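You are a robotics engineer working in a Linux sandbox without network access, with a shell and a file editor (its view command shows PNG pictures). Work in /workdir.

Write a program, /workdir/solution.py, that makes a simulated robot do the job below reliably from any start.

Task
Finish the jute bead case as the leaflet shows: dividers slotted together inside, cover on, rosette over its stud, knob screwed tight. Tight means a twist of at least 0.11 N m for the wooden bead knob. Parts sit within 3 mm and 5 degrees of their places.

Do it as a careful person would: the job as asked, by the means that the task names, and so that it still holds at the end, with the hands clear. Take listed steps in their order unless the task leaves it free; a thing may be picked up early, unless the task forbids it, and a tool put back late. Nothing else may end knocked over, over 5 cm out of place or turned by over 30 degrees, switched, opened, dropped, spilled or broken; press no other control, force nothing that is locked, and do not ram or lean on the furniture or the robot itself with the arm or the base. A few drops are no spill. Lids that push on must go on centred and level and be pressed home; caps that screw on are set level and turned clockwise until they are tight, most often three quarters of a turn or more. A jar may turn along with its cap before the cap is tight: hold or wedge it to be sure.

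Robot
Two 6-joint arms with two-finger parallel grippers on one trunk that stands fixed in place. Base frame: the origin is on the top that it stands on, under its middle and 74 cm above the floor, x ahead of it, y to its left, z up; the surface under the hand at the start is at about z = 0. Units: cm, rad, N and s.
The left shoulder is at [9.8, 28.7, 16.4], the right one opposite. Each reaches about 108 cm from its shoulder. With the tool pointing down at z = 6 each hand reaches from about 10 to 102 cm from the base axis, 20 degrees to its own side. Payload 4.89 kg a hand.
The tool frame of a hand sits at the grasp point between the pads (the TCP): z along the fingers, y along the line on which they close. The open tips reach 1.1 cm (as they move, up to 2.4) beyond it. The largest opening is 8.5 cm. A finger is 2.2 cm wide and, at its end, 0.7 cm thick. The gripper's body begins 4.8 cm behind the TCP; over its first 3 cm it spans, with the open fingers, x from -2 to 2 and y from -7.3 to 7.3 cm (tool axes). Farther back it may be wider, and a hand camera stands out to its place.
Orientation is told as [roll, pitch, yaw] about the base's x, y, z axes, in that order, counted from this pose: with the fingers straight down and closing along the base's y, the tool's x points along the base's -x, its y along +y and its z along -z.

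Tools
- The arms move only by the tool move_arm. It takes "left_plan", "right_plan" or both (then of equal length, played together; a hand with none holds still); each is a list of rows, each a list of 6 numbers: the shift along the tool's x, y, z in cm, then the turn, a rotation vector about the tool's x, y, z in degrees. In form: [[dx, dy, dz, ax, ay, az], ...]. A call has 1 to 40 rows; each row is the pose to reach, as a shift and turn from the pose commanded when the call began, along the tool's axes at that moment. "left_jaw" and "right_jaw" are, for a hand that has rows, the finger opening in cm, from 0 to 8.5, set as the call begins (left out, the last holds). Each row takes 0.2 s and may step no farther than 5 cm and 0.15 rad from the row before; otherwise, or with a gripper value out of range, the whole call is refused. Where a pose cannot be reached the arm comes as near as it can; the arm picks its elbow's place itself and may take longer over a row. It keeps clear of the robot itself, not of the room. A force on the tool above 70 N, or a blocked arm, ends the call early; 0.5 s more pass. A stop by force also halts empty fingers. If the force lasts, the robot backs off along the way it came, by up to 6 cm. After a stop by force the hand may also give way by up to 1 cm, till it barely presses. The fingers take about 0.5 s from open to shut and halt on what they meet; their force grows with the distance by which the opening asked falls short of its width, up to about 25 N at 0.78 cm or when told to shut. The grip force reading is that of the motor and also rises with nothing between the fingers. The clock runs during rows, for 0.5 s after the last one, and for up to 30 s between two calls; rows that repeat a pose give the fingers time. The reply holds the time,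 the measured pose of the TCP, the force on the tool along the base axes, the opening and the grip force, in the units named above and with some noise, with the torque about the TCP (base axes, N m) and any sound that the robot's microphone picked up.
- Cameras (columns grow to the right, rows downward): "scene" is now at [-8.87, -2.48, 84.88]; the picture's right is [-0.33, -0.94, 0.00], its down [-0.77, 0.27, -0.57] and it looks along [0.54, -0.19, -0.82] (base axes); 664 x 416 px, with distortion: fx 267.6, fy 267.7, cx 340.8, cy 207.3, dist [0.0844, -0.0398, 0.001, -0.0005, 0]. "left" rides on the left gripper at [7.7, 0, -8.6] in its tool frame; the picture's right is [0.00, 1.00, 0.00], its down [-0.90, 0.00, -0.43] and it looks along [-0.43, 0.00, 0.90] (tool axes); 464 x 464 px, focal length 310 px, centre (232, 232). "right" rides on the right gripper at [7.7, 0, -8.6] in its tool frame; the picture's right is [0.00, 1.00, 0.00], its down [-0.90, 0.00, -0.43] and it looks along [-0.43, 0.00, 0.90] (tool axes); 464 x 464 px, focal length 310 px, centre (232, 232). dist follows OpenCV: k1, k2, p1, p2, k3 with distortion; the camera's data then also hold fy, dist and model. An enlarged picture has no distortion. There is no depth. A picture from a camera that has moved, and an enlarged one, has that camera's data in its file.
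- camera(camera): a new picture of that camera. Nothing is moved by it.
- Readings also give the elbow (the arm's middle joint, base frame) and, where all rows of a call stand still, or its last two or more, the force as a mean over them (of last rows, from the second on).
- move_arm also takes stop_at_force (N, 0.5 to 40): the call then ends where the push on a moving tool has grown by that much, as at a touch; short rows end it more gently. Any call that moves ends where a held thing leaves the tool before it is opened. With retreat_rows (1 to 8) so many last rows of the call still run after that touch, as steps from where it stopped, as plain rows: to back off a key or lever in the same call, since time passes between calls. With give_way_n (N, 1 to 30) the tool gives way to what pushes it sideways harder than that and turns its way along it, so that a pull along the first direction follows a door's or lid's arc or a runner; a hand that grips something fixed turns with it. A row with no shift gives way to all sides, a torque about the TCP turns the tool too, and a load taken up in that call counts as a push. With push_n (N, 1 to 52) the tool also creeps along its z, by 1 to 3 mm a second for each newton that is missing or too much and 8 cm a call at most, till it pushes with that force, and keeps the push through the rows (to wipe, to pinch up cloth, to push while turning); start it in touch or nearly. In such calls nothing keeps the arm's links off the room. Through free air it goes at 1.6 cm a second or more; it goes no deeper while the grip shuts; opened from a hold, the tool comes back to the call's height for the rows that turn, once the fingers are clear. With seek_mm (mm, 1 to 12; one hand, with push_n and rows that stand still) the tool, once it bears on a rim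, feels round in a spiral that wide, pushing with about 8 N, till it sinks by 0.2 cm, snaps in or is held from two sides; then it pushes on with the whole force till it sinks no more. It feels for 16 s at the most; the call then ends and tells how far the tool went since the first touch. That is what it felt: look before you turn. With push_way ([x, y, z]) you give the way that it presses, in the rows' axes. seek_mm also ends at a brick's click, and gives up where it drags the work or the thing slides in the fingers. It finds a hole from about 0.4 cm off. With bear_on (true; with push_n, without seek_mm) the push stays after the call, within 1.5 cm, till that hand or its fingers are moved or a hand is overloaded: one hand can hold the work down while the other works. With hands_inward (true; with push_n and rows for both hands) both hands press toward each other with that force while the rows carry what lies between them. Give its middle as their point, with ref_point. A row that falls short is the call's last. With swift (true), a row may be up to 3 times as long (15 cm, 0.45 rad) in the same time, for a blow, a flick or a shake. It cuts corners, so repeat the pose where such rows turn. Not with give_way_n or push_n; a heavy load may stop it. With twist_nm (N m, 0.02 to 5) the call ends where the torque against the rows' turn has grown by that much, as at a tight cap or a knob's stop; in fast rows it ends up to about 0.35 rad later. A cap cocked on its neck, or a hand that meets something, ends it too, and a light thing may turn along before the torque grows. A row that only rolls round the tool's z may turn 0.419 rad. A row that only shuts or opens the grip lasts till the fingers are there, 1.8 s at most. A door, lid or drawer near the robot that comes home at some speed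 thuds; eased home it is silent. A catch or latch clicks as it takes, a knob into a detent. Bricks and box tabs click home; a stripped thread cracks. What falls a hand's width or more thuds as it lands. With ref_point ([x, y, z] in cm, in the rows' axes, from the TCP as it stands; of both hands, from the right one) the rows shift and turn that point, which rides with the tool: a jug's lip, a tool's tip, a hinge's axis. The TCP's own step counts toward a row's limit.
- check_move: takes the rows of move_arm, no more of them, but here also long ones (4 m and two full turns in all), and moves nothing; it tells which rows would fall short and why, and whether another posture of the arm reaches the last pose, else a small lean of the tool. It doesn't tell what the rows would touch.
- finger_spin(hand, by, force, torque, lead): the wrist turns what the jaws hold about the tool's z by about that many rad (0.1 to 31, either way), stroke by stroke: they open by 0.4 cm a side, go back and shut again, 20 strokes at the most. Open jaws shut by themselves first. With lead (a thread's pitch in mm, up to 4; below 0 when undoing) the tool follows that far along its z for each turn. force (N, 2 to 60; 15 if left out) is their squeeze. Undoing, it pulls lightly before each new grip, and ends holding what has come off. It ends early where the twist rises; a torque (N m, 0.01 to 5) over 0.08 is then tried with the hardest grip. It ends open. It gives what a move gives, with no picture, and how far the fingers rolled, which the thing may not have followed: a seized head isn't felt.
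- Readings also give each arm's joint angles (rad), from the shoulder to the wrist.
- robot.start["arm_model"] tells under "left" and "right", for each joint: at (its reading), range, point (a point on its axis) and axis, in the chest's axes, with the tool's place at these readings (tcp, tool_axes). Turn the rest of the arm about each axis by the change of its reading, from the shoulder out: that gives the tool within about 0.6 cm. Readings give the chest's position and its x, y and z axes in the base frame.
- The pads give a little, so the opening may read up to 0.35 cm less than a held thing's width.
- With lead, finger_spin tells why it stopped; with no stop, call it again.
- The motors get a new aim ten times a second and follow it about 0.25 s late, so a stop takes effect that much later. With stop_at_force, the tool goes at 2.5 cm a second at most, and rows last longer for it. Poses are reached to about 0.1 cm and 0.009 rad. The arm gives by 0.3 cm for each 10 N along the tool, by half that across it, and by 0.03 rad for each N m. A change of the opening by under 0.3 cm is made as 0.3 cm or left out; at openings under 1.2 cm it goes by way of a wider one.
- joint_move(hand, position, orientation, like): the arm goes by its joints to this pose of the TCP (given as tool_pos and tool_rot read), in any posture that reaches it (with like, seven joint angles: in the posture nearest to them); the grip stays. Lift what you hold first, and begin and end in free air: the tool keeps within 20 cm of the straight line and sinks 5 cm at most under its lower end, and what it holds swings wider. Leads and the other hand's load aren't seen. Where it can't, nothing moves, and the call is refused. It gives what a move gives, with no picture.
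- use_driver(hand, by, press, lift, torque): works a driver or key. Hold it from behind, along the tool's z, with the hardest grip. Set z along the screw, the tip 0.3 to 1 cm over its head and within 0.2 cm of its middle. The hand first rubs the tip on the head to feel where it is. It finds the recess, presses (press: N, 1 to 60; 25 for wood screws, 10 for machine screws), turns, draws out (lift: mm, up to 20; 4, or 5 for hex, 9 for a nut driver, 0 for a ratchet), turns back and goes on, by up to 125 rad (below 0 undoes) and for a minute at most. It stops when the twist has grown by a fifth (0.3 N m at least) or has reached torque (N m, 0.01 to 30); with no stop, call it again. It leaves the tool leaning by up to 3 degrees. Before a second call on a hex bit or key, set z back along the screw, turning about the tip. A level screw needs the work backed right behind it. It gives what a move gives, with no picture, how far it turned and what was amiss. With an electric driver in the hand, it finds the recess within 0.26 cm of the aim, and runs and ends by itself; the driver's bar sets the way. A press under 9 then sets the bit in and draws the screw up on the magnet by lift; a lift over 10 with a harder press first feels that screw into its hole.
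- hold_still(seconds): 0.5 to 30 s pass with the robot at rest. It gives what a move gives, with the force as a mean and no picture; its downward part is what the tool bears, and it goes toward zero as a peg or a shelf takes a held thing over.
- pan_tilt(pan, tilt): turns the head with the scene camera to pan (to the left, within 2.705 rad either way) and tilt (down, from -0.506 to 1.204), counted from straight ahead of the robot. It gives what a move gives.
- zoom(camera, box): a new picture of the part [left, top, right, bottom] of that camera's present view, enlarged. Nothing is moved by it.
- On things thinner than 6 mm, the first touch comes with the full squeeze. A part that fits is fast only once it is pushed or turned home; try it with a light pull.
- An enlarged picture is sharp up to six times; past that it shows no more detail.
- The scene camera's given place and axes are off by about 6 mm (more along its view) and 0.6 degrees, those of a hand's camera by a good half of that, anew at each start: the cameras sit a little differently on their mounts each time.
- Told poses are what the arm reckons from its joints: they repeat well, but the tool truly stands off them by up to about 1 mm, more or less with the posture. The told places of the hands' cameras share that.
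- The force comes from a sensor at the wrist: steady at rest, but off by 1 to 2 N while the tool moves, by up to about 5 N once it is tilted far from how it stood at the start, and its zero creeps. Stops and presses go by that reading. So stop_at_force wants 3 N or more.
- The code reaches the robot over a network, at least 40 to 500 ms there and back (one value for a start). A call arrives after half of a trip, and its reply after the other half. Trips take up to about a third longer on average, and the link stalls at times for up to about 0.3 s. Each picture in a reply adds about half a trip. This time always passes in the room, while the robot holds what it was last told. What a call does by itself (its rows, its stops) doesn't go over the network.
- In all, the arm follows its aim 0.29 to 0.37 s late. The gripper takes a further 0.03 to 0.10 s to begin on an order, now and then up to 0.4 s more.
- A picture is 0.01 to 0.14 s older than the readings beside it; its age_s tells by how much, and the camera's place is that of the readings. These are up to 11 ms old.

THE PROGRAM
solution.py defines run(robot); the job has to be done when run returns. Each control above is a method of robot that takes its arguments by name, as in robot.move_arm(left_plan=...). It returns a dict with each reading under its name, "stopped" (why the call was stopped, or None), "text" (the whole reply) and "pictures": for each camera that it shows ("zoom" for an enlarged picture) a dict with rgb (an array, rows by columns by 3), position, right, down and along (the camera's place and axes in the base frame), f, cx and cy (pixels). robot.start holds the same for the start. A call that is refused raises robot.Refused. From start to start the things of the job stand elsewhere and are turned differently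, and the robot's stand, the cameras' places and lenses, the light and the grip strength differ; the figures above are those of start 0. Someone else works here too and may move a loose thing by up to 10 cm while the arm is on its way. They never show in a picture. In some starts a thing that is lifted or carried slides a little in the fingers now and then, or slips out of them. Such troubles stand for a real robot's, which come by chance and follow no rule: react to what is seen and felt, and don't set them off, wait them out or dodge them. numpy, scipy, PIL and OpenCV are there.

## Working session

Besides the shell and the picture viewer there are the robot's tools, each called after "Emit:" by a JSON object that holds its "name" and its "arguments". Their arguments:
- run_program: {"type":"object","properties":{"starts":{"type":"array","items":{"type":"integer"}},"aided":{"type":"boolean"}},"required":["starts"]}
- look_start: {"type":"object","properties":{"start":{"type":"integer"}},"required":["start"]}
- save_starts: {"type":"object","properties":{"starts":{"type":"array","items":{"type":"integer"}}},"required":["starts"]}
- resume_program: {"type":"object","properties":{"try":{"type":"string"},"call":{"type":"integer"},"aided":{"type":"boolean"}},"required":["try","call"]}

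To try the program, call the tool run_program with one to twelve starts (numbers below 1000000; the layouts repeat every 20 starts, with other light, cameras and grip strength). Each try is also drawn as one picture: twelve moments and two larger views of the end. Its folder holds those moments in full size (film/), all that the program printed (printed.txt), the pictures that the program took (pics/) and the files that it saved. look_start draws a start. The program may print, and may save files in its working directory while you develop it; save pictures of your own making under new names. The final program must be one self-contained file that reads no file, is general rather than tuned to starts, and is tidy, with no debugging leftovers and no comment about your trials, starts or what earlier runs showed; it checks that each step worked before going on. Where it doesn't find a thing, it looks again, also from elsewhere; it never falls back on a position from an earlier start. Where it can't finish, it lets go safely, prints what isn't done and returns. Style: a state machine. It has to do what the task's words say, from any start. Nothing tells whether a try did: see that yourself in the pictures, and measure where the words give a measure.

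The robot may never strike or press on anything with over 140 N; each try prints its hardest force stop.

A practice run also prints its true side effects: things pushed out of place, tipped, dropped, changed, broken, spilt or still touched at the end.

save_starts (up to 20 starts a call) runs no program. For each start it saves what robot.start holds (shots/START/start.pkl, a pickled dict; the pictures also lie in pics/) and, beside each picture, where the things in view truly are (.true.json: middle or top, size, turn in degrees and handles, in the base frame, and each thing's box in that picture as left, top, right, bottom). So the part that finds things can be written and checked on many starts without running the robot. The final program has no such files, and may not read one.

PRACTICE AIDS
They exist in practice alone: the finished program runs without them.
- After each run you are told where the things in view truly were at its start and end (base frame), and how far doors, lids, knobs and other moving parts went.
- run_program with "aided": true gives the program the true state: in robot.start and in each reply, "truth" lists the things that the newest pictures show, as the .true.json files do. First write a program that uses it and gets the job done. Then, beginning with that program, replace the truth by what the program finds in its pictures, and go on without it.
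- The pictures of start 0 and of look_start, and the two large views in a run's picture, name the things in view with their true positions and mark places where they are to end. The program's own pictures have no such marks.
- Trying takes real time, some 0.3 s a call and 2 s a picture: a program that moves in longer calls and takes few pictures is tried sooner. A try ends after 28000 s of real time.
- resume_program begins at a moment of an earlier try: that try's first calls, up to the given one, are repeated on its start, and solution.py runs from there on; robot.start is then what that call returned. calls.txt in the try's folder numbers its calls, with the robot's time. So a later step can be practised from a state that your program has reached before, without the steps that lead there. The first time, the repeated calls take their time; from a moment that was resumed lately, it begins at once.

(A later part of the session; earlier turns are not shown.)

```bash
cd /workdir && wc -l dev/src/* && cat dev/src/30_parts*
```

```text
  127 dev/src/10_geometry.py
  378 dev/src/20_vision.py
  260 dev/src/30_parts.py
  204 dev/src/40_arm.py
  225 dev/src/50_cell.py
  185 dev/src/60_search.py
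  631 dev/src/70_job.py
 2010 total

# ------------------------------------------------------------------- the kit and its board
# The board's frame lies on the table under the middle of the case, with x toward the racks.

BOARD_TOP, FLOOR, RIM = 0.9, 1.4, 6.1
BOSS_TOP, STUD_TOP = 1.8, 3.9  # over the plane in which the cover rests on the rim
RACKS = (13.5, 19.0, 24.5, 30.0, 35.5)
NO_BOXES = np.zeros((0, 4, 4))


def fingertip(opening):
    """How far the fingertips reach beyond the TCP at this opening."""
    return 1.1 + 0.95 * (np.sqrt(5.715 ** 2 - (np.asarray(opening) / 2 - 0.5) ** 2) - 4.31)


def gripper_boxes(opening):
    """The hand in its tool frame. The last box is the camera."""
    half, tip = opening / 2, fingertip(opening)
    finger = [box((-1.1, 1.1), (half, half + 0.75), (tip - 3.8, tip)),
              box((-0.8, 0.8), (half + 0.75, half + 1.4), (tip - 3.8, tip - 0.6)),
              box((-1.5, 1.5), (half, half + 1.9), (tip - 4.4, tip - 3.7)),
              box((-1.9, 1.9), (half, half + 3.2), (tip - 6.0, tip - 4.3))]
    upper, lower = min(half + 4.4, 7.4), 6.2 + 0.28 * half
    return np.concatenate([finger, turn(Z, 180) @ finger, [
        box((-2, 2), (-upper, upper), (tip - 7.5, tip - 6.0)),
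        box((-2, 2), (-lower, lower), (-10.6, tip - 7.5)),
        box((-4, 4), (-4, 4), (-29, -10.6)),
        box((-5.4, -2), (-2, 2), (-12.5, -8.8)),
        box((4, 9.5), (-1.6, 1.6), (-12.5, -8.1))]])


def board_boxes():
    """The board with its racks, peg and jig, and the case with its guides."""
    low, high = BOARD_TOP, 2.7
    boxes = [box((-39, 39), (-11, 11), (0, low)), box((-34.8, -34.2), (3.7, 4.3), (low, high)),
             box((-8.2, 8.2), (-5.7, 5.7), (low, FLOOR))]
    for s in (1, -1):
        boxes += [box((7.5 * s, 8.2 * s), (-5.7, 5.7), (low, RIM)),
                  box((-8.2, 8.2), (5 * s, 5.7 * s), (low, RIM)),
                  box((8.3 * s, 9.3 * s), (-6.8, 6.8), (low, high)),
                  box((-9.3, 9.3), (5.8 * s, 6.8 * s), (low, high))]
        boxes += [box((7 * s, 7.5 * s), (y - 0.2, y + 0.2), (FLOOR, 5))
                  for y in (-2.1, -1.3, 1.3, 2.1)]
        boxes += [box((x + 0.18 * s, x + 0.88 * s), (-half, half), (low, 1.9))
                  for x, half in zip(RACKS, (5, 5, 3.5, 3.5, 3.5))]
    return np.array(boxes)


def divider_shape(length, slots, slotted_side, colour):
    """A divider along x with z up. slotted_side is 1 for slots from above, -1 from below."""
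    half, edge = length / 2, 1.9 * slotted_side
    stops = [-half + 0.3, *(x + d for x in slots for d in (-0.45, 0.45)), half - 0.3]
    rows, skin = [], []
    for face in (Y, -Y):
        for z in (-0.3, 1.2):
            ends = (np.array([x, 0, z]) + 0.15 * face for x in (0.4 - half, half - 0.4))
            skin.append(line(*ends, face, face, 1.0))

        def add(a, b, side, spacing=0.6):
            ends = (np.array([x, 0, z]) + 0.15 * face for x, z in (a, b))
            rows.append(line(*ends, face, side, spacing))

        add((-half + 0.2, -edge), (half - 0.2, -edge), -slotted_side * Z)
        for a, b in zip(stops[::2], stops[1::2]):
            add((a, edge), (b, edge), slotted_side * Z)
        for end in (1, -1):
            add((end * half, -1.7), (end * half, 1.7), end * X, 0.4)
        for x, d in itertools.product(slots, (-0.16, 0.16)):
            add((x + d, 0.05 * edge), (x + d, 0.8 * edge), face, 0.4)
    skin = np.vstack(skin)
    return Shape(np.vstack(rows), box((-half, half), (-0.15, 0.15), (-1.9, 1.9))[None],
                 clarity=0.7, sides=((shift(z=1.9), length), (shift(z=-1.9), length)),
                 colour=colour, skin=skin[np.abs(skin[:, :1] - slots).min(1) > 0.35])


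def stud_edges(length, spacing):
    profile = [(0.3, STUD_TOP - length), (0.3, STUD_TOP - 0.15), (0.2, STUD_TOP), (0, STUD_TOP)]
    return np.vstack([lathe(profile, spacing, 20), ring(0.2, STUD_TOP, count=20)])


TAN, PURPLE, PINK, RUST = (28, 85, 0.06), (-55, 22, 0.15), (-5, 19, 0.35), (14, 33, 0.33)
DOWN = (0, -1)
CASE = Shape(np.vstack([tinted(rectangle(16.4, 11.4, RIM, 0.7), bright=1),
                        tinted(rectangle(15, 10, RIM, 0.3), bright=-1)]), NO_BOXES, clarity=0.7)
STUD = Shape(stud_edges(1.1, 0.1), NO_BOXES, shading=0.5)
COVER = Shape(
    np.vstack([tinted(piping(16.12, 11.12, 0.52, 0.18), bright=1, red=-0.5, yellow=-0.7),
               rectangle(16.34, 11.34, 0.07, 0.7, DOWN, (0.8, 0.6), True),
               ring(1.97, BOSS_TOP, count=24), stud_edges(2.0, 0.3)[::2]]),
    np.array([box((-8.2, 8.2), (-5.7, 5.7), (0, 0.65)), box((-7.4, 7.4), (-4.9, 4.9), (-0.7, 0)),
              box((-2, 2), (-2, 2), (0.65, BOSS_TOP)),
              box((-0.3, 0.3), (-0.3, 0.3), (BOSS_TOP, STUD_TOP))]),
    shading=0.7, roughness=0.07, clarity=0.54,
    sides=((shift(0, 5.6, 0.5), 16.4), (shift(8.1, 0, 0.5) @ turn(Z, 90), 11.4)))
ROSETTE = Shape(
    np.vstack([tinted(lathe([(0, -0.45), (2.3, -0.45), (2.39, -0.33), (2.39, 0), (2.28, 0.13),
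                             (0, 0.13)], 0.2, 48), red=1),
               tinted(ring(0.82, 0.28), red=-1, yellow=1),
               tinted(ring(0.39, 0.36, count=20), red=0.3, yellow=-1),
               ring(0.35, -0.45, DOWN, DOWN, count=20)]),
    turn(Z, [0, 45, 90, 135]) @ box((-2.4, 2.4), (-1, 1), (-0.45, 0.45)),
    shading=0.25, roughness=0.05, clarity=0.52, colour=PINK,
    skin=np.vstack([ring(1.3, 0.3, count=8), ring(1.95, 0.2, count=12),
                    ring(0.62, -0.45, DOWN, count=12), ring(1.9, -0.45, DOWN, count=12)]))
KNOB = Shape(
    np.vstack([lathe([(0, -1), (0.86, -1), (1.19, -0.56), (1.19, 0.56), (0.86, 1), (0, 1)], 0.15),
               ring(0.33, 1, count=24), ring(0.33, -1, DOWN, DOWN, count=24)]),
    box((-1.2, 1.2), (-1.2, 1.2), (-1, 1))[None], shading=0.5, clarity=0.68, colour=RUST,
    skin=np.vstack([ring(0.65, 1, count=10), ring(0.65, -1, DOWN, count=10),
                    ring(1.19, 0.3, (1, 0), count=14), ring(1.19, -0.3, (1, 0), count=14)]))
# The leaflet stands on the origin and leans back along x.
LEAN = turn(Y, 27)
SHEET = carry(LEAN, np.array([(0, 21, 29.7), (0, 21, 0), (0, -21, 0), (0, -21, 29.7)]))
LEAFLET = Shape(np.vstack([line(a, b, -X, -X, 1.5) for a, b in zip(SHEET, SHEET[1:])]),
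                np.array([LEAN @ box((-0.3, 8), (-21.5, 21.5), (0, 30)),
                          box((6, 20), (-21.5, 21.5), (0, 10))]))


@dataclass
class Grasp:
    tool: np.ndarray  # in the part's frame, as the fingers shut
    grip: np.ndarray  # the part in the tool's frame, once it is lifted
    width: float
    opening: float
    closed: float  # the opening asked for to hold the part
    cost: float
    feel: float  # how much deeper the fingers go, unless they touch something


def pinch(point, approach, closing, width, depth, cost, aside=0.0, room=1.5, feel=0.0):
    """The grasp that has this point on the pads: depth from their ends, aside from their middle."""
    across = np.cross(closing, approach)
    position = np.asarray(point, float) + approach * (depth - fingertip(width)) + across * aside
    tool = frame(position, np.stack([across, closing, approach], 1))
    return Grasp(tool, inv(tool), width, width + room, max(width - 1, 0), cost, feel)


def scoop(grasp, degrees):
    """The grasp turned near its fingertips, so that one finger gets under a raised edge."""
    pivot = shift(z=fingertip(grasp.width) - 0.4)
    tool = grasp.tool @ pivot @ turn(X, degrees) @ inv(pivot)
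    return replace(grasp, tool=tool, cost=grasp.cost + abs(degrees) / 4)


def divider_grasps(length):
    """By the faces from any edge or raised corner, or across the width where it lies flat."""
    half, grasps = length / 2, []
    for closing, side, way in itertools.product((1, -1), repeat=3):
        for x, lean in itertools.product({0, 1.9, 3.4, half - 1.4}, (0, 12, -12, 25, -25, 45, -45)):
            if x or way > 0:
                approach = turn(Y, lean)[:3, 2] * -side
                grasps.append(pinch((x * way, 0, 1.9 * side), approach, Y * closing, 0.3,
                                    1.6 - abs(lean) / 100, x + abs(lean) / 8))
        for lean, z in ((0, 0), (30, 0.8), (55, 1.4)):
            approach = turn(Y, -lean * side * way)[:3, 0] * -way
            grasps.append(pinch((half * way, 0, z * side), approach, Y * closing, 0.3, 1.8, 6))
        stations = (half - 0.2, half - 0.7, half - 1.4, half - 2.4, 2.0, 0.0)
        for x, lean, depth in itertools.product(stations, (0, 20, -20), (0.08, 0.7)):
            if (x or way > 0) and (x < half - 0.5 or not lean):
                approach = turn(Z, lean)[:3, 1] * side
                low = 1.1 * np.sin(np.radians(abs(lean)))
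                grasps.append(pinch((x * way, 0, 0), approach, Z * closing, 3.8, depth - low / 3,
                                    8 - 3 * depth + abs(lean) / 4 + (x > half - 0.5) * 3,
                                    0.7 * np.sign(lean) * closing, room=1.0, feel=0.35))
        for inset, lean, depth in itertools.product((1.0, 0.25), (0, 25, 50), (1.0, 0.7)):
            approach = turn(Y, lean * side * way)[:3, 2] * -side
            grasp = pinch(((half - inset) * way, 0, (1.9 - depth) * side), approach, Y * closing,
                          0.3, 0, 20 - 3 * inset - 10 * depth, room=1.1)
            grasps += [scoop(grasp, degrees) for degrees in (15, -15, 25, -25, 35, -35)]
    return grasps


def round_grasps(width, height, holds, upturned=False):
    """Across a round body at this height; holds lists (lean, depth, aside, cost)."""
    grasps = []
    for yaw, (lean, depth, aside, cost) in itertools.product(range(0, 360, 15), holds):
        for way in (1, -1) if lean else (1,):
            for over in (0, 180) if upturned else (0,):
                axes = (turn(Z, yaw) @ turn(Y, way * lean + over))[:3, :3]
                grasps.append(pinch(Z * height, -axes[:, 2], axes[:, 1], width, depth, cost,
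                                    way * aside, room=1.7))
    return grasps


@dataclass(eq=False)
class Kind:
    name: str
    shape: Shape
    grasps: list
    symmetries: np.ndarray
    hover: float  # how high over its seat it is measured in the hand
    entry: float  # how high over its seat it starts to engage
    caught: float  # how high over its seat it may be let go
    push: float  # N
    slack: tuple = (0.25, 4)  # how far from its place it may be seen, in cm and degrees
    thread: float = 0.0  # how far it is screwed down from its seat to its place

    def face(self, pose):
        """The normal of the part's broad side, which a camera should not see edge-on."""
        return None if self is BEAD else pose[:3, 1 if self in DIVIDERS else 2]

    def tilt(self, poses):
        """How many degrees the part is from lying the right way up."""
        upward = poses[..., 2, 1 if self in DIVIDERS else 2]
        return np.degrees(np.arccos(np.clip(upward if self in (LID, FLOWER) else abs(upward), -1, 1)))


HALF_TURN, ANY_TURN = turn(Z, [0, 180]), turn(Z, np.arange(0, 360, 15))
LONG = Kind("long divider", divider_shape(14.8, (-3.8, 0, 3.8), 1, TAN), divider_grasps(14.8),
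            HALF_TURN, hover=5.5, entry=3.6, caught=2.6, push=5)
SHORT = Kind("short divider", divider_shape(9.8, (-1.7, 1.7), -1, PURPLE), divider_grasps(9.8),
             HALF_TURN, hover=5.5, entry=3.8, caught=1.6, push=5)
LID = Kind("cover", COVER,
           round_grasps(4.0, 1.2, [(0, 0.35, 0, 0), (15, 0.25, 0.5, 3), (28, 0.15, 0.7, 6)]),
           HALF_TURN, hover=2.2, entry=0.9, caught=0.9, push=8)
FLOWER = Kind("rosette", ROSETTE,
              round_grasps(4.7, 0, [(0, 0.33, 0, 0), (12, 0.24, 0.5, 3), (24, 0.2, 0.65, 5),
                                    (36, 0.15, 0.7, 8), (50, 0.2, 0.8, 11), (62, 0.25, 0.82, 14)],
                           True),
              ANY_TURN, hover=3.4, entry=2.1, caught=1.0, push=4, slack=(0.5, 12))
BEAD = Kind("knob", KNOB,
            round_grasps(2.4, 0, [(0, 0.65, 0, 0), (15, 0.6, 0, 2), (30, 0.55, 0.2, 3),
                                  (45, 0.5, 0.3, 4), (45, 0.5, -0.3, 4), (60, 0.5, -0.3, 6),
                                  (85, 0.6, 0, 9)], True),
            np.concatenate([ANY_TURN, turn(X, 180) @ ANY_TURN]),
            hover=1.9, entry=0.6, caught=0.3, push=4, slack=(0.25, 15), thread=0.6)
DIVIDERS = (LONG, SHORT)
FROM_ABOVE = pinch((0, 0, 0), -Z, Y, 2.4, 0.6, 0)  # the grasp for turning the knob
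PITCH = 1.0  # mm
TWIST = 0.16  # N m, with a margin over the 0.11 that counts as tight


@dataclass(eq=False)
class Part:
    kind: Kind
    place: np.ndarray  # in the frame of the board, or of the part that it goes on
    on: "Part" = None
    pose: np.ndarray = None  # None while it is held or lost
    near: np.ndarray = None  # where it was last known to be
    done: bool = False


def nearest_place(part, pose, place):
    """The place, turned as far toward the pose as the part's symmetry allows."""
    places = place @ part.kind.symmetries
    place = places[norm(difference(pose, places)[:, 3:], axis=1).argmin()]
    if part.on:
        return frame(place[:3, 3], rotation(swing(pose[:3, 2], place[:3, 2])) @ pose[:3, :3])
    return place


def kit():
    """The parts in the leaflet's order."""
    middle = FLOOR + 1.9
    parts = [Part(LONG, shift(0, y, middle)) for y in (-1.7, 1.7)]
    parts += [Part(SHORT, shift(x, 0, middle) @ turn(Z, 90)) for x in (-3.8, 0, 3.8)]
    cover = Part(LID, shift(z=RIM))
    return parts + [cover, Part(FLOWER, shift(z=BOSS_TOP + 0.45), cover),
                    Part(BEAD, shift(z=BOSS_TOP + 1.92), cover)]
```

```bash
cd /workdir && cat dev/src/70_job*
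```

```text
# ---------------------------------------------------------------------- the state machine

STANDOFF = 5.0  # from where a grasp is checked and approached
BACK_OFF = shift(z=-np.linspace(0, STANDOFF, 5))
STEEPEST = 65  # degrees that a hand may lean
MEETING_POINT = (22, 0, 14)  # where a part changes hands
SETBACKS_PER_PART = 8


class Job:
    """Each state is a method that returns the next state."""

    def __init__(self, robot):
        self.robot, self.cell = robot, Cell(robot)
        self.part = self.arm = self.grasp = self.goal = None
        self.eyes, self.fumbles = [], 0  # the side views and the setbacks in the present grasp
        self.setbacks, self.presses = Counter(), Counter()

    def run(self):
        state = self.survey
        while state:
            try:
                state = state()
            except (Setback, self.robot.Refused) as trouble:
                state = self.after(trouble)

    def after(self, trouble):
        """The state in which to go on after a setback."""
        print(f"Setback: {trouble}")
        self.setbacks[self.part] += 1
        if isinstance(trouble, Dropped):
            return self.note_drop
        if self.spent:
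            return self.give_up
        if not self.part:
            return self.survey
        if self.holder:
            self.fumbles += 1
            return self.next_part if self.fumbles < 3 else self.set_down
        return self.review if self.part.done else self.find

    @property
    def spent(self):
        return self.setbacks[self.part] > SETBACKS_PER_PART

    @property
    def holder(self):
        return next((arm for arm in self.cell.arms if arm.part), None)

    @property
    def due(self):
        """The first part that is not in its place."""
        return next((part for part in self.cell.parts if not part.done), None)

    # ---- getting to know the table

    def overview(self, arm, x, y):
        """A picture from high up."""
        goals = tool_pose((x, y, 36), np.array([0, 30, -30]), 5)
        if self.cell.travel(arm, goals[self.cell.gaps(arm, goals, alone=True) > 1]) is None:
            raise Setback(f"the {arm.side} arm found no way to a place over the table")
        return self.cell.shoot(arm)

    def survey(self):
        """Find the case and the leaflet from above."""
        cell, attempt = self.cell, self.setbacks[None]
        cell.board = cell.leaflet = None
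        for arm in cell.arms:
            arm.slide(shift(z=max(37 - arm.aim[2, 3], 0)) @ arm.aim, jaw=8.5)
        x, y = 36 + 5 * (-1) ** attempt * (attempt > 0), 19 + 4 * (attempt % 3)
        shots = [self.overview(arm, x, np.copysign(y, arm.base[1])) for arm in cell.arms]
        grid = level_poses(np.arange(18, 46), np.arange(-20, 21), 0, range(0, 180, 6))
        case = max((best_level(CASE, [shot], grid, 0.45)[0] for shot in shots),
                   key=lambda fit: fit.score)
        grid = level_poses(np.arange(36, 62, 1.2), np.arange(-36, 37, 1.2), 0, range(-24, 25, 3))
        leaflet = best_level(LEAFLET, shots, grid, 0.6)[0]
        if case.support < 0.5:
            raise Setback("the case was not found")
        racked = [sum(scores(replace(part.kind.shape, colour=()), shots, pose[None], 0.4)[0]
                      for part, pose in zip(cell.parts, self.racked(board)))
                  for board in case.pose @ HALF_TURN]
        cell.board = case.pose @ HALF_TURN[np.argmax(racked)]
        cell.leaflet = leaflet.pose if leaflet.support > 0.4 else None
        return self.calibrate

    @staticmethod
    def racked(board):
        return board @ shift(np.array(RACKS), 0, BOARD_TOP + 1.9) @ turn(Z, 90)

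    def calibrate(self):
        """Look at the case's rim from several sides with each hand's camera."""
        cell, boards = self.cell, []
        middle = cell.board[:3, 3] + Z * RIM
        for arm in cell.arms[::-1]:
            cell.park(cell.other(arm))
            inward, shots, arm.cast = -np.sign(arm.base[1]), [], 0.0
            for yaw, pitch, distance in ((90, -5, 24), (0, 10, 20), (-90, 15, 22), (-20, -15, 26)):
                tools = tool_pose((0, 0, 0), inward * yaw + np.array([0, 20, -20]), pitch)
                cameras = tools @ arm.lens
                rays = cameras[:, :3, :3] @ unit(np.array([0, -0.15, 1]))
                tools[:, :3, 3] = middle - distance * rays - cameras[:, :3, 3]
                if cell.travel(arm, tools[cell.gaps(arm, tools) > 1.5]) is not None:
                    shots.append(cell.shoot(arm).expect(NO_BOXES))
            arm.mount, board = calibrate(shots, cell.board)
            shots = [shot.expect(cell.things()) for shot in mounted(shots, arm.mount)]
            arm.cast = colour_cast(shots, board)
            boards.append(board)
        if norm(difference(*boards)[:3]) > 0.3:
            raise Setback("the two cameras disagree on where the case is")
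        cell.board = nudged(boards[0], difference(*boards) / 2)
        return self.take_stock

    def take_stock(self):
        """Note roughly where every part lies, so that the hands keep clear of it."""
        cell = self.cell
        for part, pose in zip(cell.parts, self.racked(cell.board)):
            part.pose = pose
        beside = carry(cell.board, np.array([(-26, 0, 2)]))
        points = beside + ring(12, 0, count=8)[:, :3]
        shots = self.views(None, points, 40, 44, 2)
        for part in cell.parts[len(RACKS):]:
            fits = self.spot(part, shots)
            part.pose = fits[0].pose if fits and fits[0].seen else None
            part.near = beside[0]
        return self.next_part

    def next_part(self):
        if self.holder:
            self.part = self.holder.part
            return self.carry_over if self.part is self.due else self.set_down
        self.part = self.due
        return self.finish if self.spent or not self.part else self.find

    def review(self):
        """Follow the board if it has slid, and make sure that what is on top is still there."""
        cell = self.cell
        shape, pose = (COVER, cell.cover.pose) if cell.cover.done else (CASE, cell.board)
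        shots = cell.views(shape.landmarks(pose), 12, 25, 2, [cell.cover])
        fit = fit_near(shape, shots, pose, leeway((1, 1, 0.03), (0.05, 0.05, 3)), 2000)
        if fit.support > 0.8 and norm(shape.landmarks(fit.pose) - shape.landmarks(pose)) > 0.7:
            cell.slide_board(fit.pose @ inv(pose))
        shots = [self.registered(shot) for shot in shots]
        for part in cell.parts:
            if part.done and part.kind not in DIVIDERS:
                showing = [shot.expect(cell.things([part])) for shot in shots]
                if not (fit_near(part.kind.shape, showing, part.pose, leeway(0.1, 1), 200).seen
                        or self.examine(part, part.pose) and self.in_place(part)):
                    self.part, part.done = part, False
                    raise Setback(f"the {part.kind.name} has left its place")
        return self.next_part

    # ---- finding a part

    def spot(self, part, shots, guess=None):
        """Where the part may lie, going by these shots; the best fit comes first."""
        shape = part.kind.shape
        if not shape.sides:
            seeds = [round_poses(shape, shots)]
        else:
            seeds = [flat_poses(shape, shots) if guess is None else NO_BOXES]
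        if guess is not None:
            seeds.append(scatter(guess, leeway(0.4, 4), 600))
        elif part.kind is LID:
            grid = level_poses(np.arange(15, 52), np.arange(-55, 56), BOARD_TOP + 0.7,
                               range(0, 180, 6))
            grid = grid[np.any([shot.sees(grid[:, :3, 3] + Z) for shot in shots], 0)]
            seeds.append(np.reshape([fit.pose for fit in best_level(shape, shots, grid, 0.45)],
                                    (-1, 4, 4)))
        return resting_fits(self.cell, part, shots, np.concatenate(seeds))

    def views(self, part, points, radius, distance, count, face=None, earlier=()):
        """The earlier shots and enough new ones, registered."""
        eyes = [shot.eye for shot in earlier]
        shots = self.cell.views(points, radius, distance, count - len(eyes), [part], face, eyes)
        return [*earlier, *map(self.registered, shots)]

    def registered(self, shot):
        """The shot, with its camera's pose corrected by the case or by the cover on it."""
        cell = self.cell
        if cell.cover.done:
            register(shot, COVER, cell.cover.pose)
        elif self.part is not cell.cover:
            register(shot, CASE, cell.board)
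        return shot

    def examine(self, part, guess):
        """Look closely at where the part may be, and again while in doubt; tell if it is there."""
        shape, shots = part.kind.shape, []
        for _ in range(3):
            shots = self.views(part, shape.landmarks(guess), shape.radius + 2.5,
                               17 + 0.6 * shape.radius, max(len(shots) + 1, 2),
                               part.kind.face(guess), shots)
            fits = self.spot(part, shots, guess) if len(shots) > 1 else []
            if not fits or fits[0].support < 0.5:
                return False
            best, moved = fits[0], norm((fits[0].pose - guess)[:3, 3]) > 2
            guess, shots = best.pose, [] if moved else shots
            if best.seen and best.support > 0.8 and not moved:
                break
        if best.seen:
            part.pose = spun_level(best.pose) if part.on else best.pose
        return best.seen

    def find(self):
        """Make sure of the part where it was last seen."""
        part = self.part
        if part.pose is None:
            return self.search
        if self.examine(part, part.pose):
            return self.judge
        part.near, part.pose = part.pose[:3, 3], None
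        return self.search

    def search(self):
        """Look round where the part was last, and then over the rest of the table."""
        part = self.part
        grid = sorted(itertools.product((20, 40), range(-44, 45, 22)),
                      key=lambda spot: norm(spot - part.near[:2]))
        for x, y in [part.near[:2], *grid]:
            points = (x, y, 3) + ring(7, 0, count=8)[:, :3]
            shots = self.views(part, points, 16, 30, 3)
            for fit in self.spot(part, shots)[:2]:
                if fit.support > 0.5 and fit.stained < 0.5 and self.examine(part, fit.pose):
                    return self.judge
        raise Setback(f"the {part.kind.name} was not found")

    def offset(self, part):
        """How far the part lies from its place, in cm and in degrees."""
        place = nearest_place(part, part.pose, self.cell.place_of(part))
        step = difference(part.pose, place)
        return norm(step[:3]), np.degrees(norm(step[3:]))

    def in_place(self, part):
        return all(np.less(self.offset(part), part.kind.slack))

    def judge(self):
        """Decide what is left to do with a part that has just been seen."""
        cell, part = self.cell, self.part
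        distance, angle = self.offset(part)
        if part is not self.due:
            part.done = distance < 1
            return (self.unscrew if part.kind is BEAD else self.reach) if part.done else self.next_part
        if part.kind is BEAD:
            return self.screw if distance < BEAD.thread + 0.3 and angle < 15 else self.reach
        if self.in_place(part):
            return self.tick_off
        if self.engaged(part) and self.presses[part] < 3:
            return self.press
        later = cell.parts[cell.parts.index(part):]
        return self.make_way if any(each.on and each.done for each in later) else self.reach

    def make_way(self):
        """Turn to the last part that was put on, which has to come off for an earlier one."""
        for part in self.cell.parts:
            if part.done:
                self.part, part.pose = part, self.cell.place_of(part)
        return self.find

    def engaged(self, part):
        """Whether the part is a divider that stands partly in its place."""
        local = inv(nearest_place(part, part.pose, self.cell.place_of(part))) @ part.pose
        return (part.kind in DIVIDERS and np.all(np.abs(local[:3, 3]) < (0.8, 0.25, 2.8))
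                and degrees_between(local[:3, 1], Y) < 7 and degrees_between(local[:3, 0], X) < 25)

    def tick_off(self):
        part = self.part
        distance, angle = self.offset(part)
        print(f"The {part.kind.name} is seen {10 * distance:.1f} mm and {angle:.1f} degrees "
              "from its place.")
        part.pose, part.done = nearest_place(part, part.pose, self.cell.place_of(part)), True
        return self.next_part if self.due else self.review

    # ---- taking a part

    def placings(self, arm, grip, opening):
        """Tool poses that put the part in its place when held so, the easiest first."""
        cell, part = self.cell, self.part
        tools = shift(z=part.kind.thread) @ cell.place_of(part) @ part.kind.symmetries @ inv(grip)
        tools = tools[lean_of(tools) < STEEPEST]
        for height in (0, part.kind.hover):
            gaps = cell.gaps(arm, shift(z=height) @ tools, gripper_boxes(opening), [part], True)
            tools = tools[gaps > 0.1]
        turning = norm(difference(arm.aim, tools)[:, 3:], axis=1)
        return tools[np.argsort(arm.strain(tools) + turning / 2 + 4 * arm.crossing(tools))]

    def handovers(self, giver, grip, opening):
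        """Ways to pass the part on: where it is held out, and the other hand's grasp of it."""
        cell, part, taker = self.cell, self.part, self.cell.other(giver)
        in_the_way = np.concatenate(inv(grip) @ BACK_OFF[:, None] @ gripper_boxes(opening))
        hands = np.array([np.concatenate(grasp.tool @ BACK_OFF[::2, None] @ gripper_boxes(grasp.opening))
                          for grasp in part.kind.grasps])
        apart = np.concatenate([clearance(some, in_the_way, 2.5) for some in np.array_split(hands, 20)])
        for index in np.argsort([grasp.cost for grasp in part.kind.grasps] - 6 * apart):
            grasp = part.kind.grasps[index]
            tools = np.array([inv(grip), grasp.tool])
            if (apart[index] < 0.4 or degrees_between(*tools[:, :3, 2]) > 2 * STEEPEST
                    or not len(self.placings(taker, grasp.grip, grasp.opening))):
                continue
            upright = frame(axes=rotation(swing(unit(tools[:, :3, 2].sum(0)), -Z)))
            poses = shift(*MEETING_POINT) @ ANY_TURN @ upright
            giving, taking = poses @ tools[0], poses @ tools[1]
            room = np.min([cell.gaps(giver, giving, gripper_boxes(opening), [part], True),
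                           cell.gaps(taker, taking, gripper_boxes(grasp.opening), [part], True),
                           clearance(giver.posture(giving)[0], taker.posture(taking)[0], 4) - 2], 0)
            costs = 8 * giver.crossing(giving) + giver.strain(giving) + taker.strain(taking)
            if (room > 1).any():
                yield poses[np.where(room > 1, costs, np.inf).argmin()], grasp
< truncated lines 309-329 >
                      if test(arm, grasp.grip, grasp.opening))
            if self.approach(arm, part.pose, list(itertools.islice(useful, count))):
                return self.close
        for arm in arms:
            from_above = sorted(self.grasps(arm), key=lambda grasp: round(grasp.tool[2, 2], 2))
            if self.approach(arm, part.pose, from_above[::len(from_above) // 40 + 1]):
                return self.close
        return self.shove

    def shove(self):
        """Push a part that no hand can grasp a little toward open ground, with shut fingers."""
        cell, part = self.cell, self.part
        middle = part.pose[:3, 3]
        corners = np.vstack(carry(part.pose @ part.kind.shape.boxes, CUBE)) - middle
        aside, depth, yaw, pitch = combos((0, 0.6, -0.6, 1.2, -1.2), (0.8, 0.5, 0.25, 0.05),
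                                          range(0, 360, 90), (0, 25, -25))
        tips = tool_pose(np.stack([0 * aside, aside, -depth], 1), yaw, pitch)
        costs = np.abs(aside) + np.abs(pitch) / 20 - 3 * depth
        for way, arm in itertools.product(cell.ways_out(part), cell.nearest_first(middle)):
            behind = frame(middle + way * ((corners @ way).min() - 1.6),
                           rotation(Z * np.arctan2(way[1], way[0])))
            starts = behind @ tips @ shift(z=-fingertip(0))
            starts = starts[np.argsort(costs + arm.strain(starts))]
            for stroke in frame(np.linspace(0 * way, 3 * way, 4)):
                gaps = cell.gaps(arm, stroke @ starts, gripper_boxes(0), [part], True)
                starts = starts[gaps > 0]
            if cell.travel(arm, shift(z=3) @ starts[:6], 0.0, stroke @ starts) is not None:
                arm.slide(shift(z=-3.2) @ arm.aim, 0.4, stop_at_force=3)
                arm.slide(stroke @ arm.aim, 0.2, stop_at_force=3)
                arm.slide(frame(5 * Z - way) @ arm.aim, 2.0)
                part.pose, part.near = None, middle
                self.setbacks[part] += 1
                return self.review
        raise Setback(f"no hand can get at the {part.kind.name}")

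    def approach(self, arm, pose, grasps):
        """Go to just short of one of the grasps; tell if there was a way."""
        if not grasps:
            return False
        tools = pose @ np.array([grasp.tool for grasp in grasps])
        index = self.cell.travel(arm, tools @ BACK_OFF[-1], grasps[0].opening, tools)
        if index is not None:
            self.arm, self.grasp = arm, grasps[index]
        return index is not None

    def close(self):
        """Make sure that the part is still there, take it, and lift it clear."""
        cell, part, arm, grasp, giver = self.cell, self.part, self.arm, self.grasp, self.holder
        shape, name = part.kind.shape, part.kind.name
        guess = giver.load if giver else part.pose
        shots = [cell.shoot(each, guess[:3, 3], shape.radius + 1, [part])
                 for each in (arm, giver) if each]
        for shot in shots if giver else ():
            shot.squeeze = giver.squeeze()
        play = leeway(0.3, 5) if giver else leeway((0.2, 0.2, 0.04), (0.7, 0.7, 1.5))
        fit = fit_near(shape, shots, guess, play, 1500)
        if not fit.seen:
            raise Setback(f"the {name} is no longer where it was seen")
        goal = fit.pose @ grasp.tool
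        arm.slide(goal @ shift(z=-3), jaw=grasp.opening)
        arm.slide(goal @ shift(z=grasp.feel), 0.35, stop_at_force=4)
        reached = (inv(arm.tool) @ goal)[2, 3] < 0.4
        if reached:
            arm.set_jaw(grasp.closed)
        if not reached or not 0.09 < arm.width - grasp.closed < 1.4:
            arm.set_jaw(grasp.opening)
            arm.slide(arm.aim @ BACK_OFF[-1])
            raise Setback(f"the fingers did not get hold of the {name}")
        aside = (inv(fit.pose) @ arm.tool)[:3, 3] - grasp.tool[:3, 3]
        pose = fit.pose @ grasp.tool @ shift(y=aside @ grasp.tool[:3, 1]) @ grasp.grip
        if giver:
            giver.let_go()
        arm.take_up(part, pose, grasp)
        self.eyes, self.fumbles = [], 0
        if giver:
            giver.slide(giver.aim @ BACK_OFF[-1] @ BACK_OFF[-1])
            cell.park(giver)
        else:
            rise = max(LOW_THINGS - lowest(arm.tool @ arm.hand_boxes()), part.kind.entry + 1)
            arm.slide(shift(z=rise) @ arm.aim, 1.5)
        return self.next_part

    def hand_over(self):
        """Hold the part out, and bring the other hand to a grasp that lets it place the part."""
        cell, giver = self.cell, self.holder
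        taker = cell.other(giver)
        for pose, grasp in itertools.islice(self.handovers(giver, giver.grip, giver.grasp.opening), 4):
            cell.park(taker)
            if (cell.travel(giver, [pose @ inv(giver.grip)]) is not None
                    and self.approach(taker, giver.load, [grasp])):
                return self.close
        return self.set_down

    def note_drop(self):
        """Draw back from where the part fell."""
        arm = self.holder
        self.part = arm.part
        self.part.near = arm.let_go()[:3, 3]
        arm.slide(shift(z=6) @ arm.aim, jaw=8.5)
        return self.give_up if self.spent else self.search

    def set_down(self):
        """Put the part on an open spot, as near the right way up as can be, to take it anew."""
        cell, arm = self.cell, self.holder
        part = self.part = arm.part
        self.setbacks[part] += 1
        boxes = arm.hand_boxes()
        tools = tool_pose((0, 0, 0), *combos(range(-180, 180, 30), range(-80, 81, 10)))
        centred = frame(-(tools @ arm.grip)[:, :3, 3]) @ tools
        raised = shift(z=2 - lowest(centred[:, None] @ boxes)) @ centred
        tools = np.concatenate(cell.open_spots(arm.tool[:3, 3])[:6, None] @ raised)
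        tools = tools[cell.gaps(arm, tools, alone=True) > 1]
        tools = tools[np.argsort(part.kind.tilt(tools @ arm.grip) / 10 + lean_of(tools) / 30
                                 + arm.strain(tools))]
        if cell.travel(arm, tools[:36:3]) is None:
            raise Setback(f"there is no way to a spot for the {part.kind.name}")
        arm.slide(shift(z=-2.4) @ arm.aim, 0.4, stop_at_force=3)
        part.pose = arm.let_go()
        arm.slide(shift(z=2) @ arm.aim @ BACK_OFF[-1], 2.0)
        return self.review

    # ---- putting it in its place

    def carry_over(self):
        """Carry the part to just over its place; beside the stud, so that this stays in view."""
        cell, part, arm = self.cell, self.part, self.holder
        aside = part.kind.shape.radius + 0.8 if part.on else 0
        seats = self.placings(arm, arm.grip, arm.grasp.opening)[:8]
        goals = [shift(*(-aside * unit(tool[:2, 0])), part.kind.hover) @ tool for tool in seats]
        if not goals or cell.travel(arm, goals, onward=seats) is None:
            return self.hand_over
        return self.align

    def measure(self):
        """See from both hands how the part is held; gives its place as the holder sees it."""
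        cell, part, arm = self.cell, self.part, self.holder
        shape, flat = part.kind.shape, part.kind in DIVIDERS
        seat, base = (STUD, part.on.pose) if part.on else (CASE, cell.board)
        points = np.vstack([shape.landmarks(arm.load), seat.landmarks(base)])
        middle = (points.min(0) + points.max(0)) / 2
        radius = norm(points - middle, axis=1).max() + 1
        eyes = [(arm.tool @ arm.lens)[:3, 3]] + self.eyes
        side = cell.look(cell.other(arm), points, radius, 26, eyes, 55, [part.on],
                         part.kind.face(arm.load) if flat else None)
        arm.follow(arm.aim[None])
        shots = [cell.shoot(arm, middle, radius, [part.on])] + ([side] if side else [])
        self.eyes.append(shots[-1].eye)

        for shot in shots:
            shot.expect(np.concatenate([arm.load @ shape.boxes, cell.things([part.on])]))
        fits = [fit_near(seat, shots[:1], base, leeway((0.15, 0.15, 0.03), (0.05, 0.05, 0.3)))]
        base = fits[0].pose if fits[0].seen else base
        fits += [register(shot, seat, base) for shot in shots[1:]]
        if part.on and all(fit.support < 0.4 for fit in fits) and fits[-1].expected[0] > 15:
            raise Setback("the stud is not where it was")

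        for shot in shots:
            shot.expect(cell.things()).squeeze = arm.squeeze()
        turns = (1, 8, 1) if flat else (2, 20, 3) if part.on else (0.3, 6, 6)
        play = leeway((0.5, 0.06, 0.5), turns, arm.tool[:3, :3])
        fit = max((fit_near(shape, shots, arm.load, scale * play, 2500) for scale in (1, 2.5)),
                  key=lambda fit: fit.score)
        if not fit.seen:
            raise Setback(f"the {part.kind.name} is not seen in the hand")
        arm.grip = inv(arm.tool) @ fit.pose
        return base @ part.place

    def align(self):
        """Measure the part in the hand, and work out the tool pose that seats it."""
        part, arm = self.part, self.holder
        place = self.measure()
        seat = shift(z=part.kind.thread) @ nearest_place(part, arm.load, place)
        self.goal = seat @ inv(arm.grip)
        if norm(difference(arm.aim, self.goal)[3:]) > 0.17:
            raise Setback(f"the {part.kind.name} has turned in the hand")
        return self.insert

    def insert(self):
        """Line the part up over its seat and lower it until it bears."""
        part, arm, kind = self.part, self.holder, self.part.kind
        above = shift(z=kind.hover) @ self.goal
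        if norm(difference(arm.aim, above)[3:]) > 0.04:
            arm.slide(shift(z=0.7) @ arm.aim)
        for _ in range(3):
            arm.slide(above, 1.5)
            if norm((arm.load - above @ arm.grip)[:2, 3]) < 0.06:
                break
        arm.slide(shift(z=-0.5) @ self.goal, 0.2 if part.on else 0.3, stop_at_force=kind.push)
        if part.on and arm.tool[2, 3] - self.goal[2, 3] > kind.caught:
            arm.follow(arm.aim[None], push_n=6, seek_mm=3, push_way=list(-arm.aim[2, :3]))
        height = arm.tool[2, 3] - self.goal[2, 3]
        if height > kind.caught:
            arm.slide(above, 1.0)
            raise Setback(f"the {kind.name} stuck {height:.1f} cm over its seat")
        return self.release

    def release(self):
        arm = self.arm = self.holder
        self.part.pose = arm.let_go()
        arm.slide(shift(z=2) @ arm.aim @ shift(z=-3), 2.0)
        return self.check

    def check(self):
        """Look from both hands at the part that has been let go."""
        cell, part = self.cell, self.part
        middle, radius = (part.pose, 4) if part.on else (cell.board @ shift(z=RIM), 10)
        shots = [self.registered(cell.shoot(arm, middle[:3, 3], radius, [part]))
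                 for arm in cell.arms]
        seat = shift(z=part.kind.thread) @ nearest_place(part, part.pose, cell.place_of(part))
        fit = max((fit_near(part.kind.shape, shots, guess, leeway(0.3, 3))
                   for guess in (part.pose, seat)), key=lambda fit: fit.score)
        if fit.seen:
            part.pose = fit.pose
        if not fit.seen or self.judge() not in (self.tick_off, self.screw):
            raise Setback(f"the {part.kind.name} is not seen in its place")
        return self.judge

    def press(self):
        """Push a divider that has stuck on its way in home, at its high end, with shut fingers."""
        cell, part = self.cell, self.part
        self.presses[part] += 1
        along = np.clip(30 * part.pose[2, 0], -1, 1) * (part.kind.shape.boxes[0, 0, 0] - 2)
        spot = shift(along, 0, 1.9 + fingertip(0))
        home = nearest_place(part, part.pose, cell.place_of(part)) @ spot
        touch = frame((part.pose @ spot)[:3, 3], home[:3, :3])
        goals = shift(z=2) @ touch @ turn(Z, [90, -90]) @ TOOL_DOWN
        for arm in cell.nearest_first(home[:3, 3]):
            goals = goals[np.argsort(arm.strain(goals))]
            if cell.travel(arm, goals, 0.0, shift(z=-2) @ goals) is not None:
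                above = arm.aim
                arm.slide(frame(home[:3, 3] - 0.3 * Z, above[:3, :3]), 0.3,
                          stop_at_force=4 + 4 * self.presses[part])
                arm.slide(shift(z=3) @ above, 2.0)
                arm.set_jaw(4.0)
                return self.check
        raise Setback(f"no hand can get over the {part.kind.name}")

    def spin(self, way, torque):
        """Take the knob from straight above and turn it until that stops; tell how it stopped."""
        cell, part = self.cell, self.part
        centre = np.append(cell.place_of(part)[:2, 3], part.pose[2, 3])
        tool = frame(centre) @ FROM_ABOVE.tool
        for arm in cell.nearest_first(centre):
            cell.park(cell.other(arm))
            if cell.travel(arm, [shift(z=3) @ tool], FROM_ABOVE.opening, [tool]) is not None:
                break
        else:
            raise Setback("no hand can get over the knob")
        self.arm = arm
        arm.slide(tool, 0.4, stop_at_force=5)
        for _ in range(5):
            reply = self.robot.finger_spin(hand=arm.side, by=25 * way, force=15, torque=torque,
                                           lead=way * PITCH)
            arm.took(reply)
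            if reply["stopped"]:
                break
        return reply["stopped"] or ""

    def unscrew(self):
        """Take the knob off the stud."""
        self.spin(-1, 3 * TWIST)
        part, arm = self.part, self.arm
        holding = arm.width < FROM_ABOVE.width + 0.2
        if holding:
            arm.take_up(part, arm.tool @ FROM_ABOVE.grip, FROM_ABOVE)
        arm.slide(shift(z=5) @ arm.aim, 0.5)
        if not holding:
            raise Setback("the knob did not come off")
        return self.set_down

    def screw(self):
        """Turn the knob until it is tight, and see that it has gone all the way down."""
        stop = self.spin(1, TWIST)
        cell, part, arm = self.cell, self.part, self.arm
        arm.set_jaw(4.0)
        arm.slide(shift(z=5) @ arm.aim, 2.0)
        if not (self.examine(part, cell.place_of(part)) and self.in_place(part)):
            raise Setback("the knob is not seen all the way down")
        if "rose to the torque" not in stop:
            raise Setback("the knob is not tight yet")
        print(f"The knob has been tightened to {TWIST} N m.")
        return self.tick_off

    # ---- ending

    def give_up(self):
        """Put down what is held, as long as that is possible."""
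        if self.holder and self.setbacks[self.part] < SETBACKS_PER_PART + 3:
            return self.set_down
        return self.finish

    def finish(self):
        """Draw both hands back, and tell how far the job has got."""
        left = ", ".join(part.kind.name for part in self.cell.parts if not part.done)
        print(f"Not done: {left}." if left else "The bead case is finished.")
        for arm in self.cell.arms * 2:
            with suppress(Setback, self.robot.Refused):
                self.cell.park(arm)


def run(robot):
    Job(robot).run()
```

```bash
cd /workdir && sed -n 305,335p dev/src/70_job.py; cat dev/resume.py; cat /tmp/hook_stop.py; cat dev/build.sh
```

```text
                           clearance(giver.posture(giving)[0], taker.posture(taking)[0], 4) - 2], 0)
            costs = 8 * giver.crossing(giving) + giver.strain(giving) + taker.strain(taking)
            if (room > 1).any():
                yield poses[np.where(room > 1, costs, np.inf).argmin()], grasp

    def grasps(self, arm):
        """The grasps for which this arm has room, the easiest first."""
        cell, part = self.cell, self.part
        tools = part.pose @ np.array([grasp.tool for grasp in part.kind.grasps])
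        costs = [grasp.cost for grasp in part.kind.grasps] + lean_of(tools) / 12 + arm.strain(tools)
        for index in np.argsort(costs):
            grasp, way = part.kind.grasps[index], tools[index] @ BACK_OFF
            if lean_of(way[0]) < STEEPEST and all(
                    cell.gaps(arm, poses, gripper_boxes(opening), [part], True).min() > 0
                    for poses, opening in ((way, grasp.opening), (way[:1], grasp.width))):
                yield grasp

    def reach(self):
        """Bring a hand to a grasp that lets it place the part, or pass it on, or at least shift it."""
        cell, part = self.cell, self.part
        arms = cell.nearest_first(part.pose[:3, 3])
        tests = ((lambda *hold: len(self.placings(*hold)), 40),
                 (lambda *hold: next(self.handovers(*hold), None), 3))
        for (test, count), arm in itertools.product(tests, arms):
            useful = (grasp for grasp in self.grasps(arm)
                      if test(arm, grasp.grip, grasp.opening))
            if self.approach(arm, part.pose, list(itertools.islice(useful, count))):
                return self.close
        for arm in arms:
            from_above = sorted(self.grasps(arm), key=lambda grasp: round(grasp.tool[2, 2], 2))
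            if self.approach(arm, part.pose, from_above[::len(from_above) // 40 + 1]):
"""resume.py RUN STATE PARTINDEX [nth] [hookfile]: build solution.py to resume at that state; prints the call number"""
import sys,pickle,os,subprocess
sys.path.insert(0,'/workdir/dev')
run,state,part=sys.argv[1:4]; nth=int(sys.argv[4]) if len(sys.argv)>4 else 0
if not os.path.exists(run+'/snap.pkl'): sys.exit('no snap')
snaps=[pickle.loads(s) for s in pickle.load(open(run+'/snap.pkl','rb'))]
st,calls=pickle.load(open(run+'/calls.pkl','rb'))
s=[x for x in snaps if x['state']==state and x['part']==int(part)][nth]
off=sum(1 for l in open(run+'/calls.txt') if l[0].isdigit())-len(calls)
open('/tmp/hook_res.py','w').write('_RESUME='+repr(pickle.dumps((st,s)))+'\n'+(open(sys.argv[5]).read() if len(sys.argv)>5 else ''))
subprocess.run(['/workdir/dev/build.sh','dev','/tmp/hook_res.py']); print('resume',run,'call',s['n']+off,'(offset',off,')')
def _onstate(j,nm):
    if nm in('release','note_drop') or sum(j.setbacks.values())>1: return lambda: None
#!/bin/sh
# build.sh final | dev [extra hook file]
cd /workdir
if [ "$1" = final ]; then cat dev/src/*.py > solution.py; else cat dev/src/*.py dev/wrap.py $2 > solution.py; fi
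python3 -m pyflakes solution.py 2>/dev/null | head; python3 -c "import ast;ast.parse(open('solution.py').read())"
```

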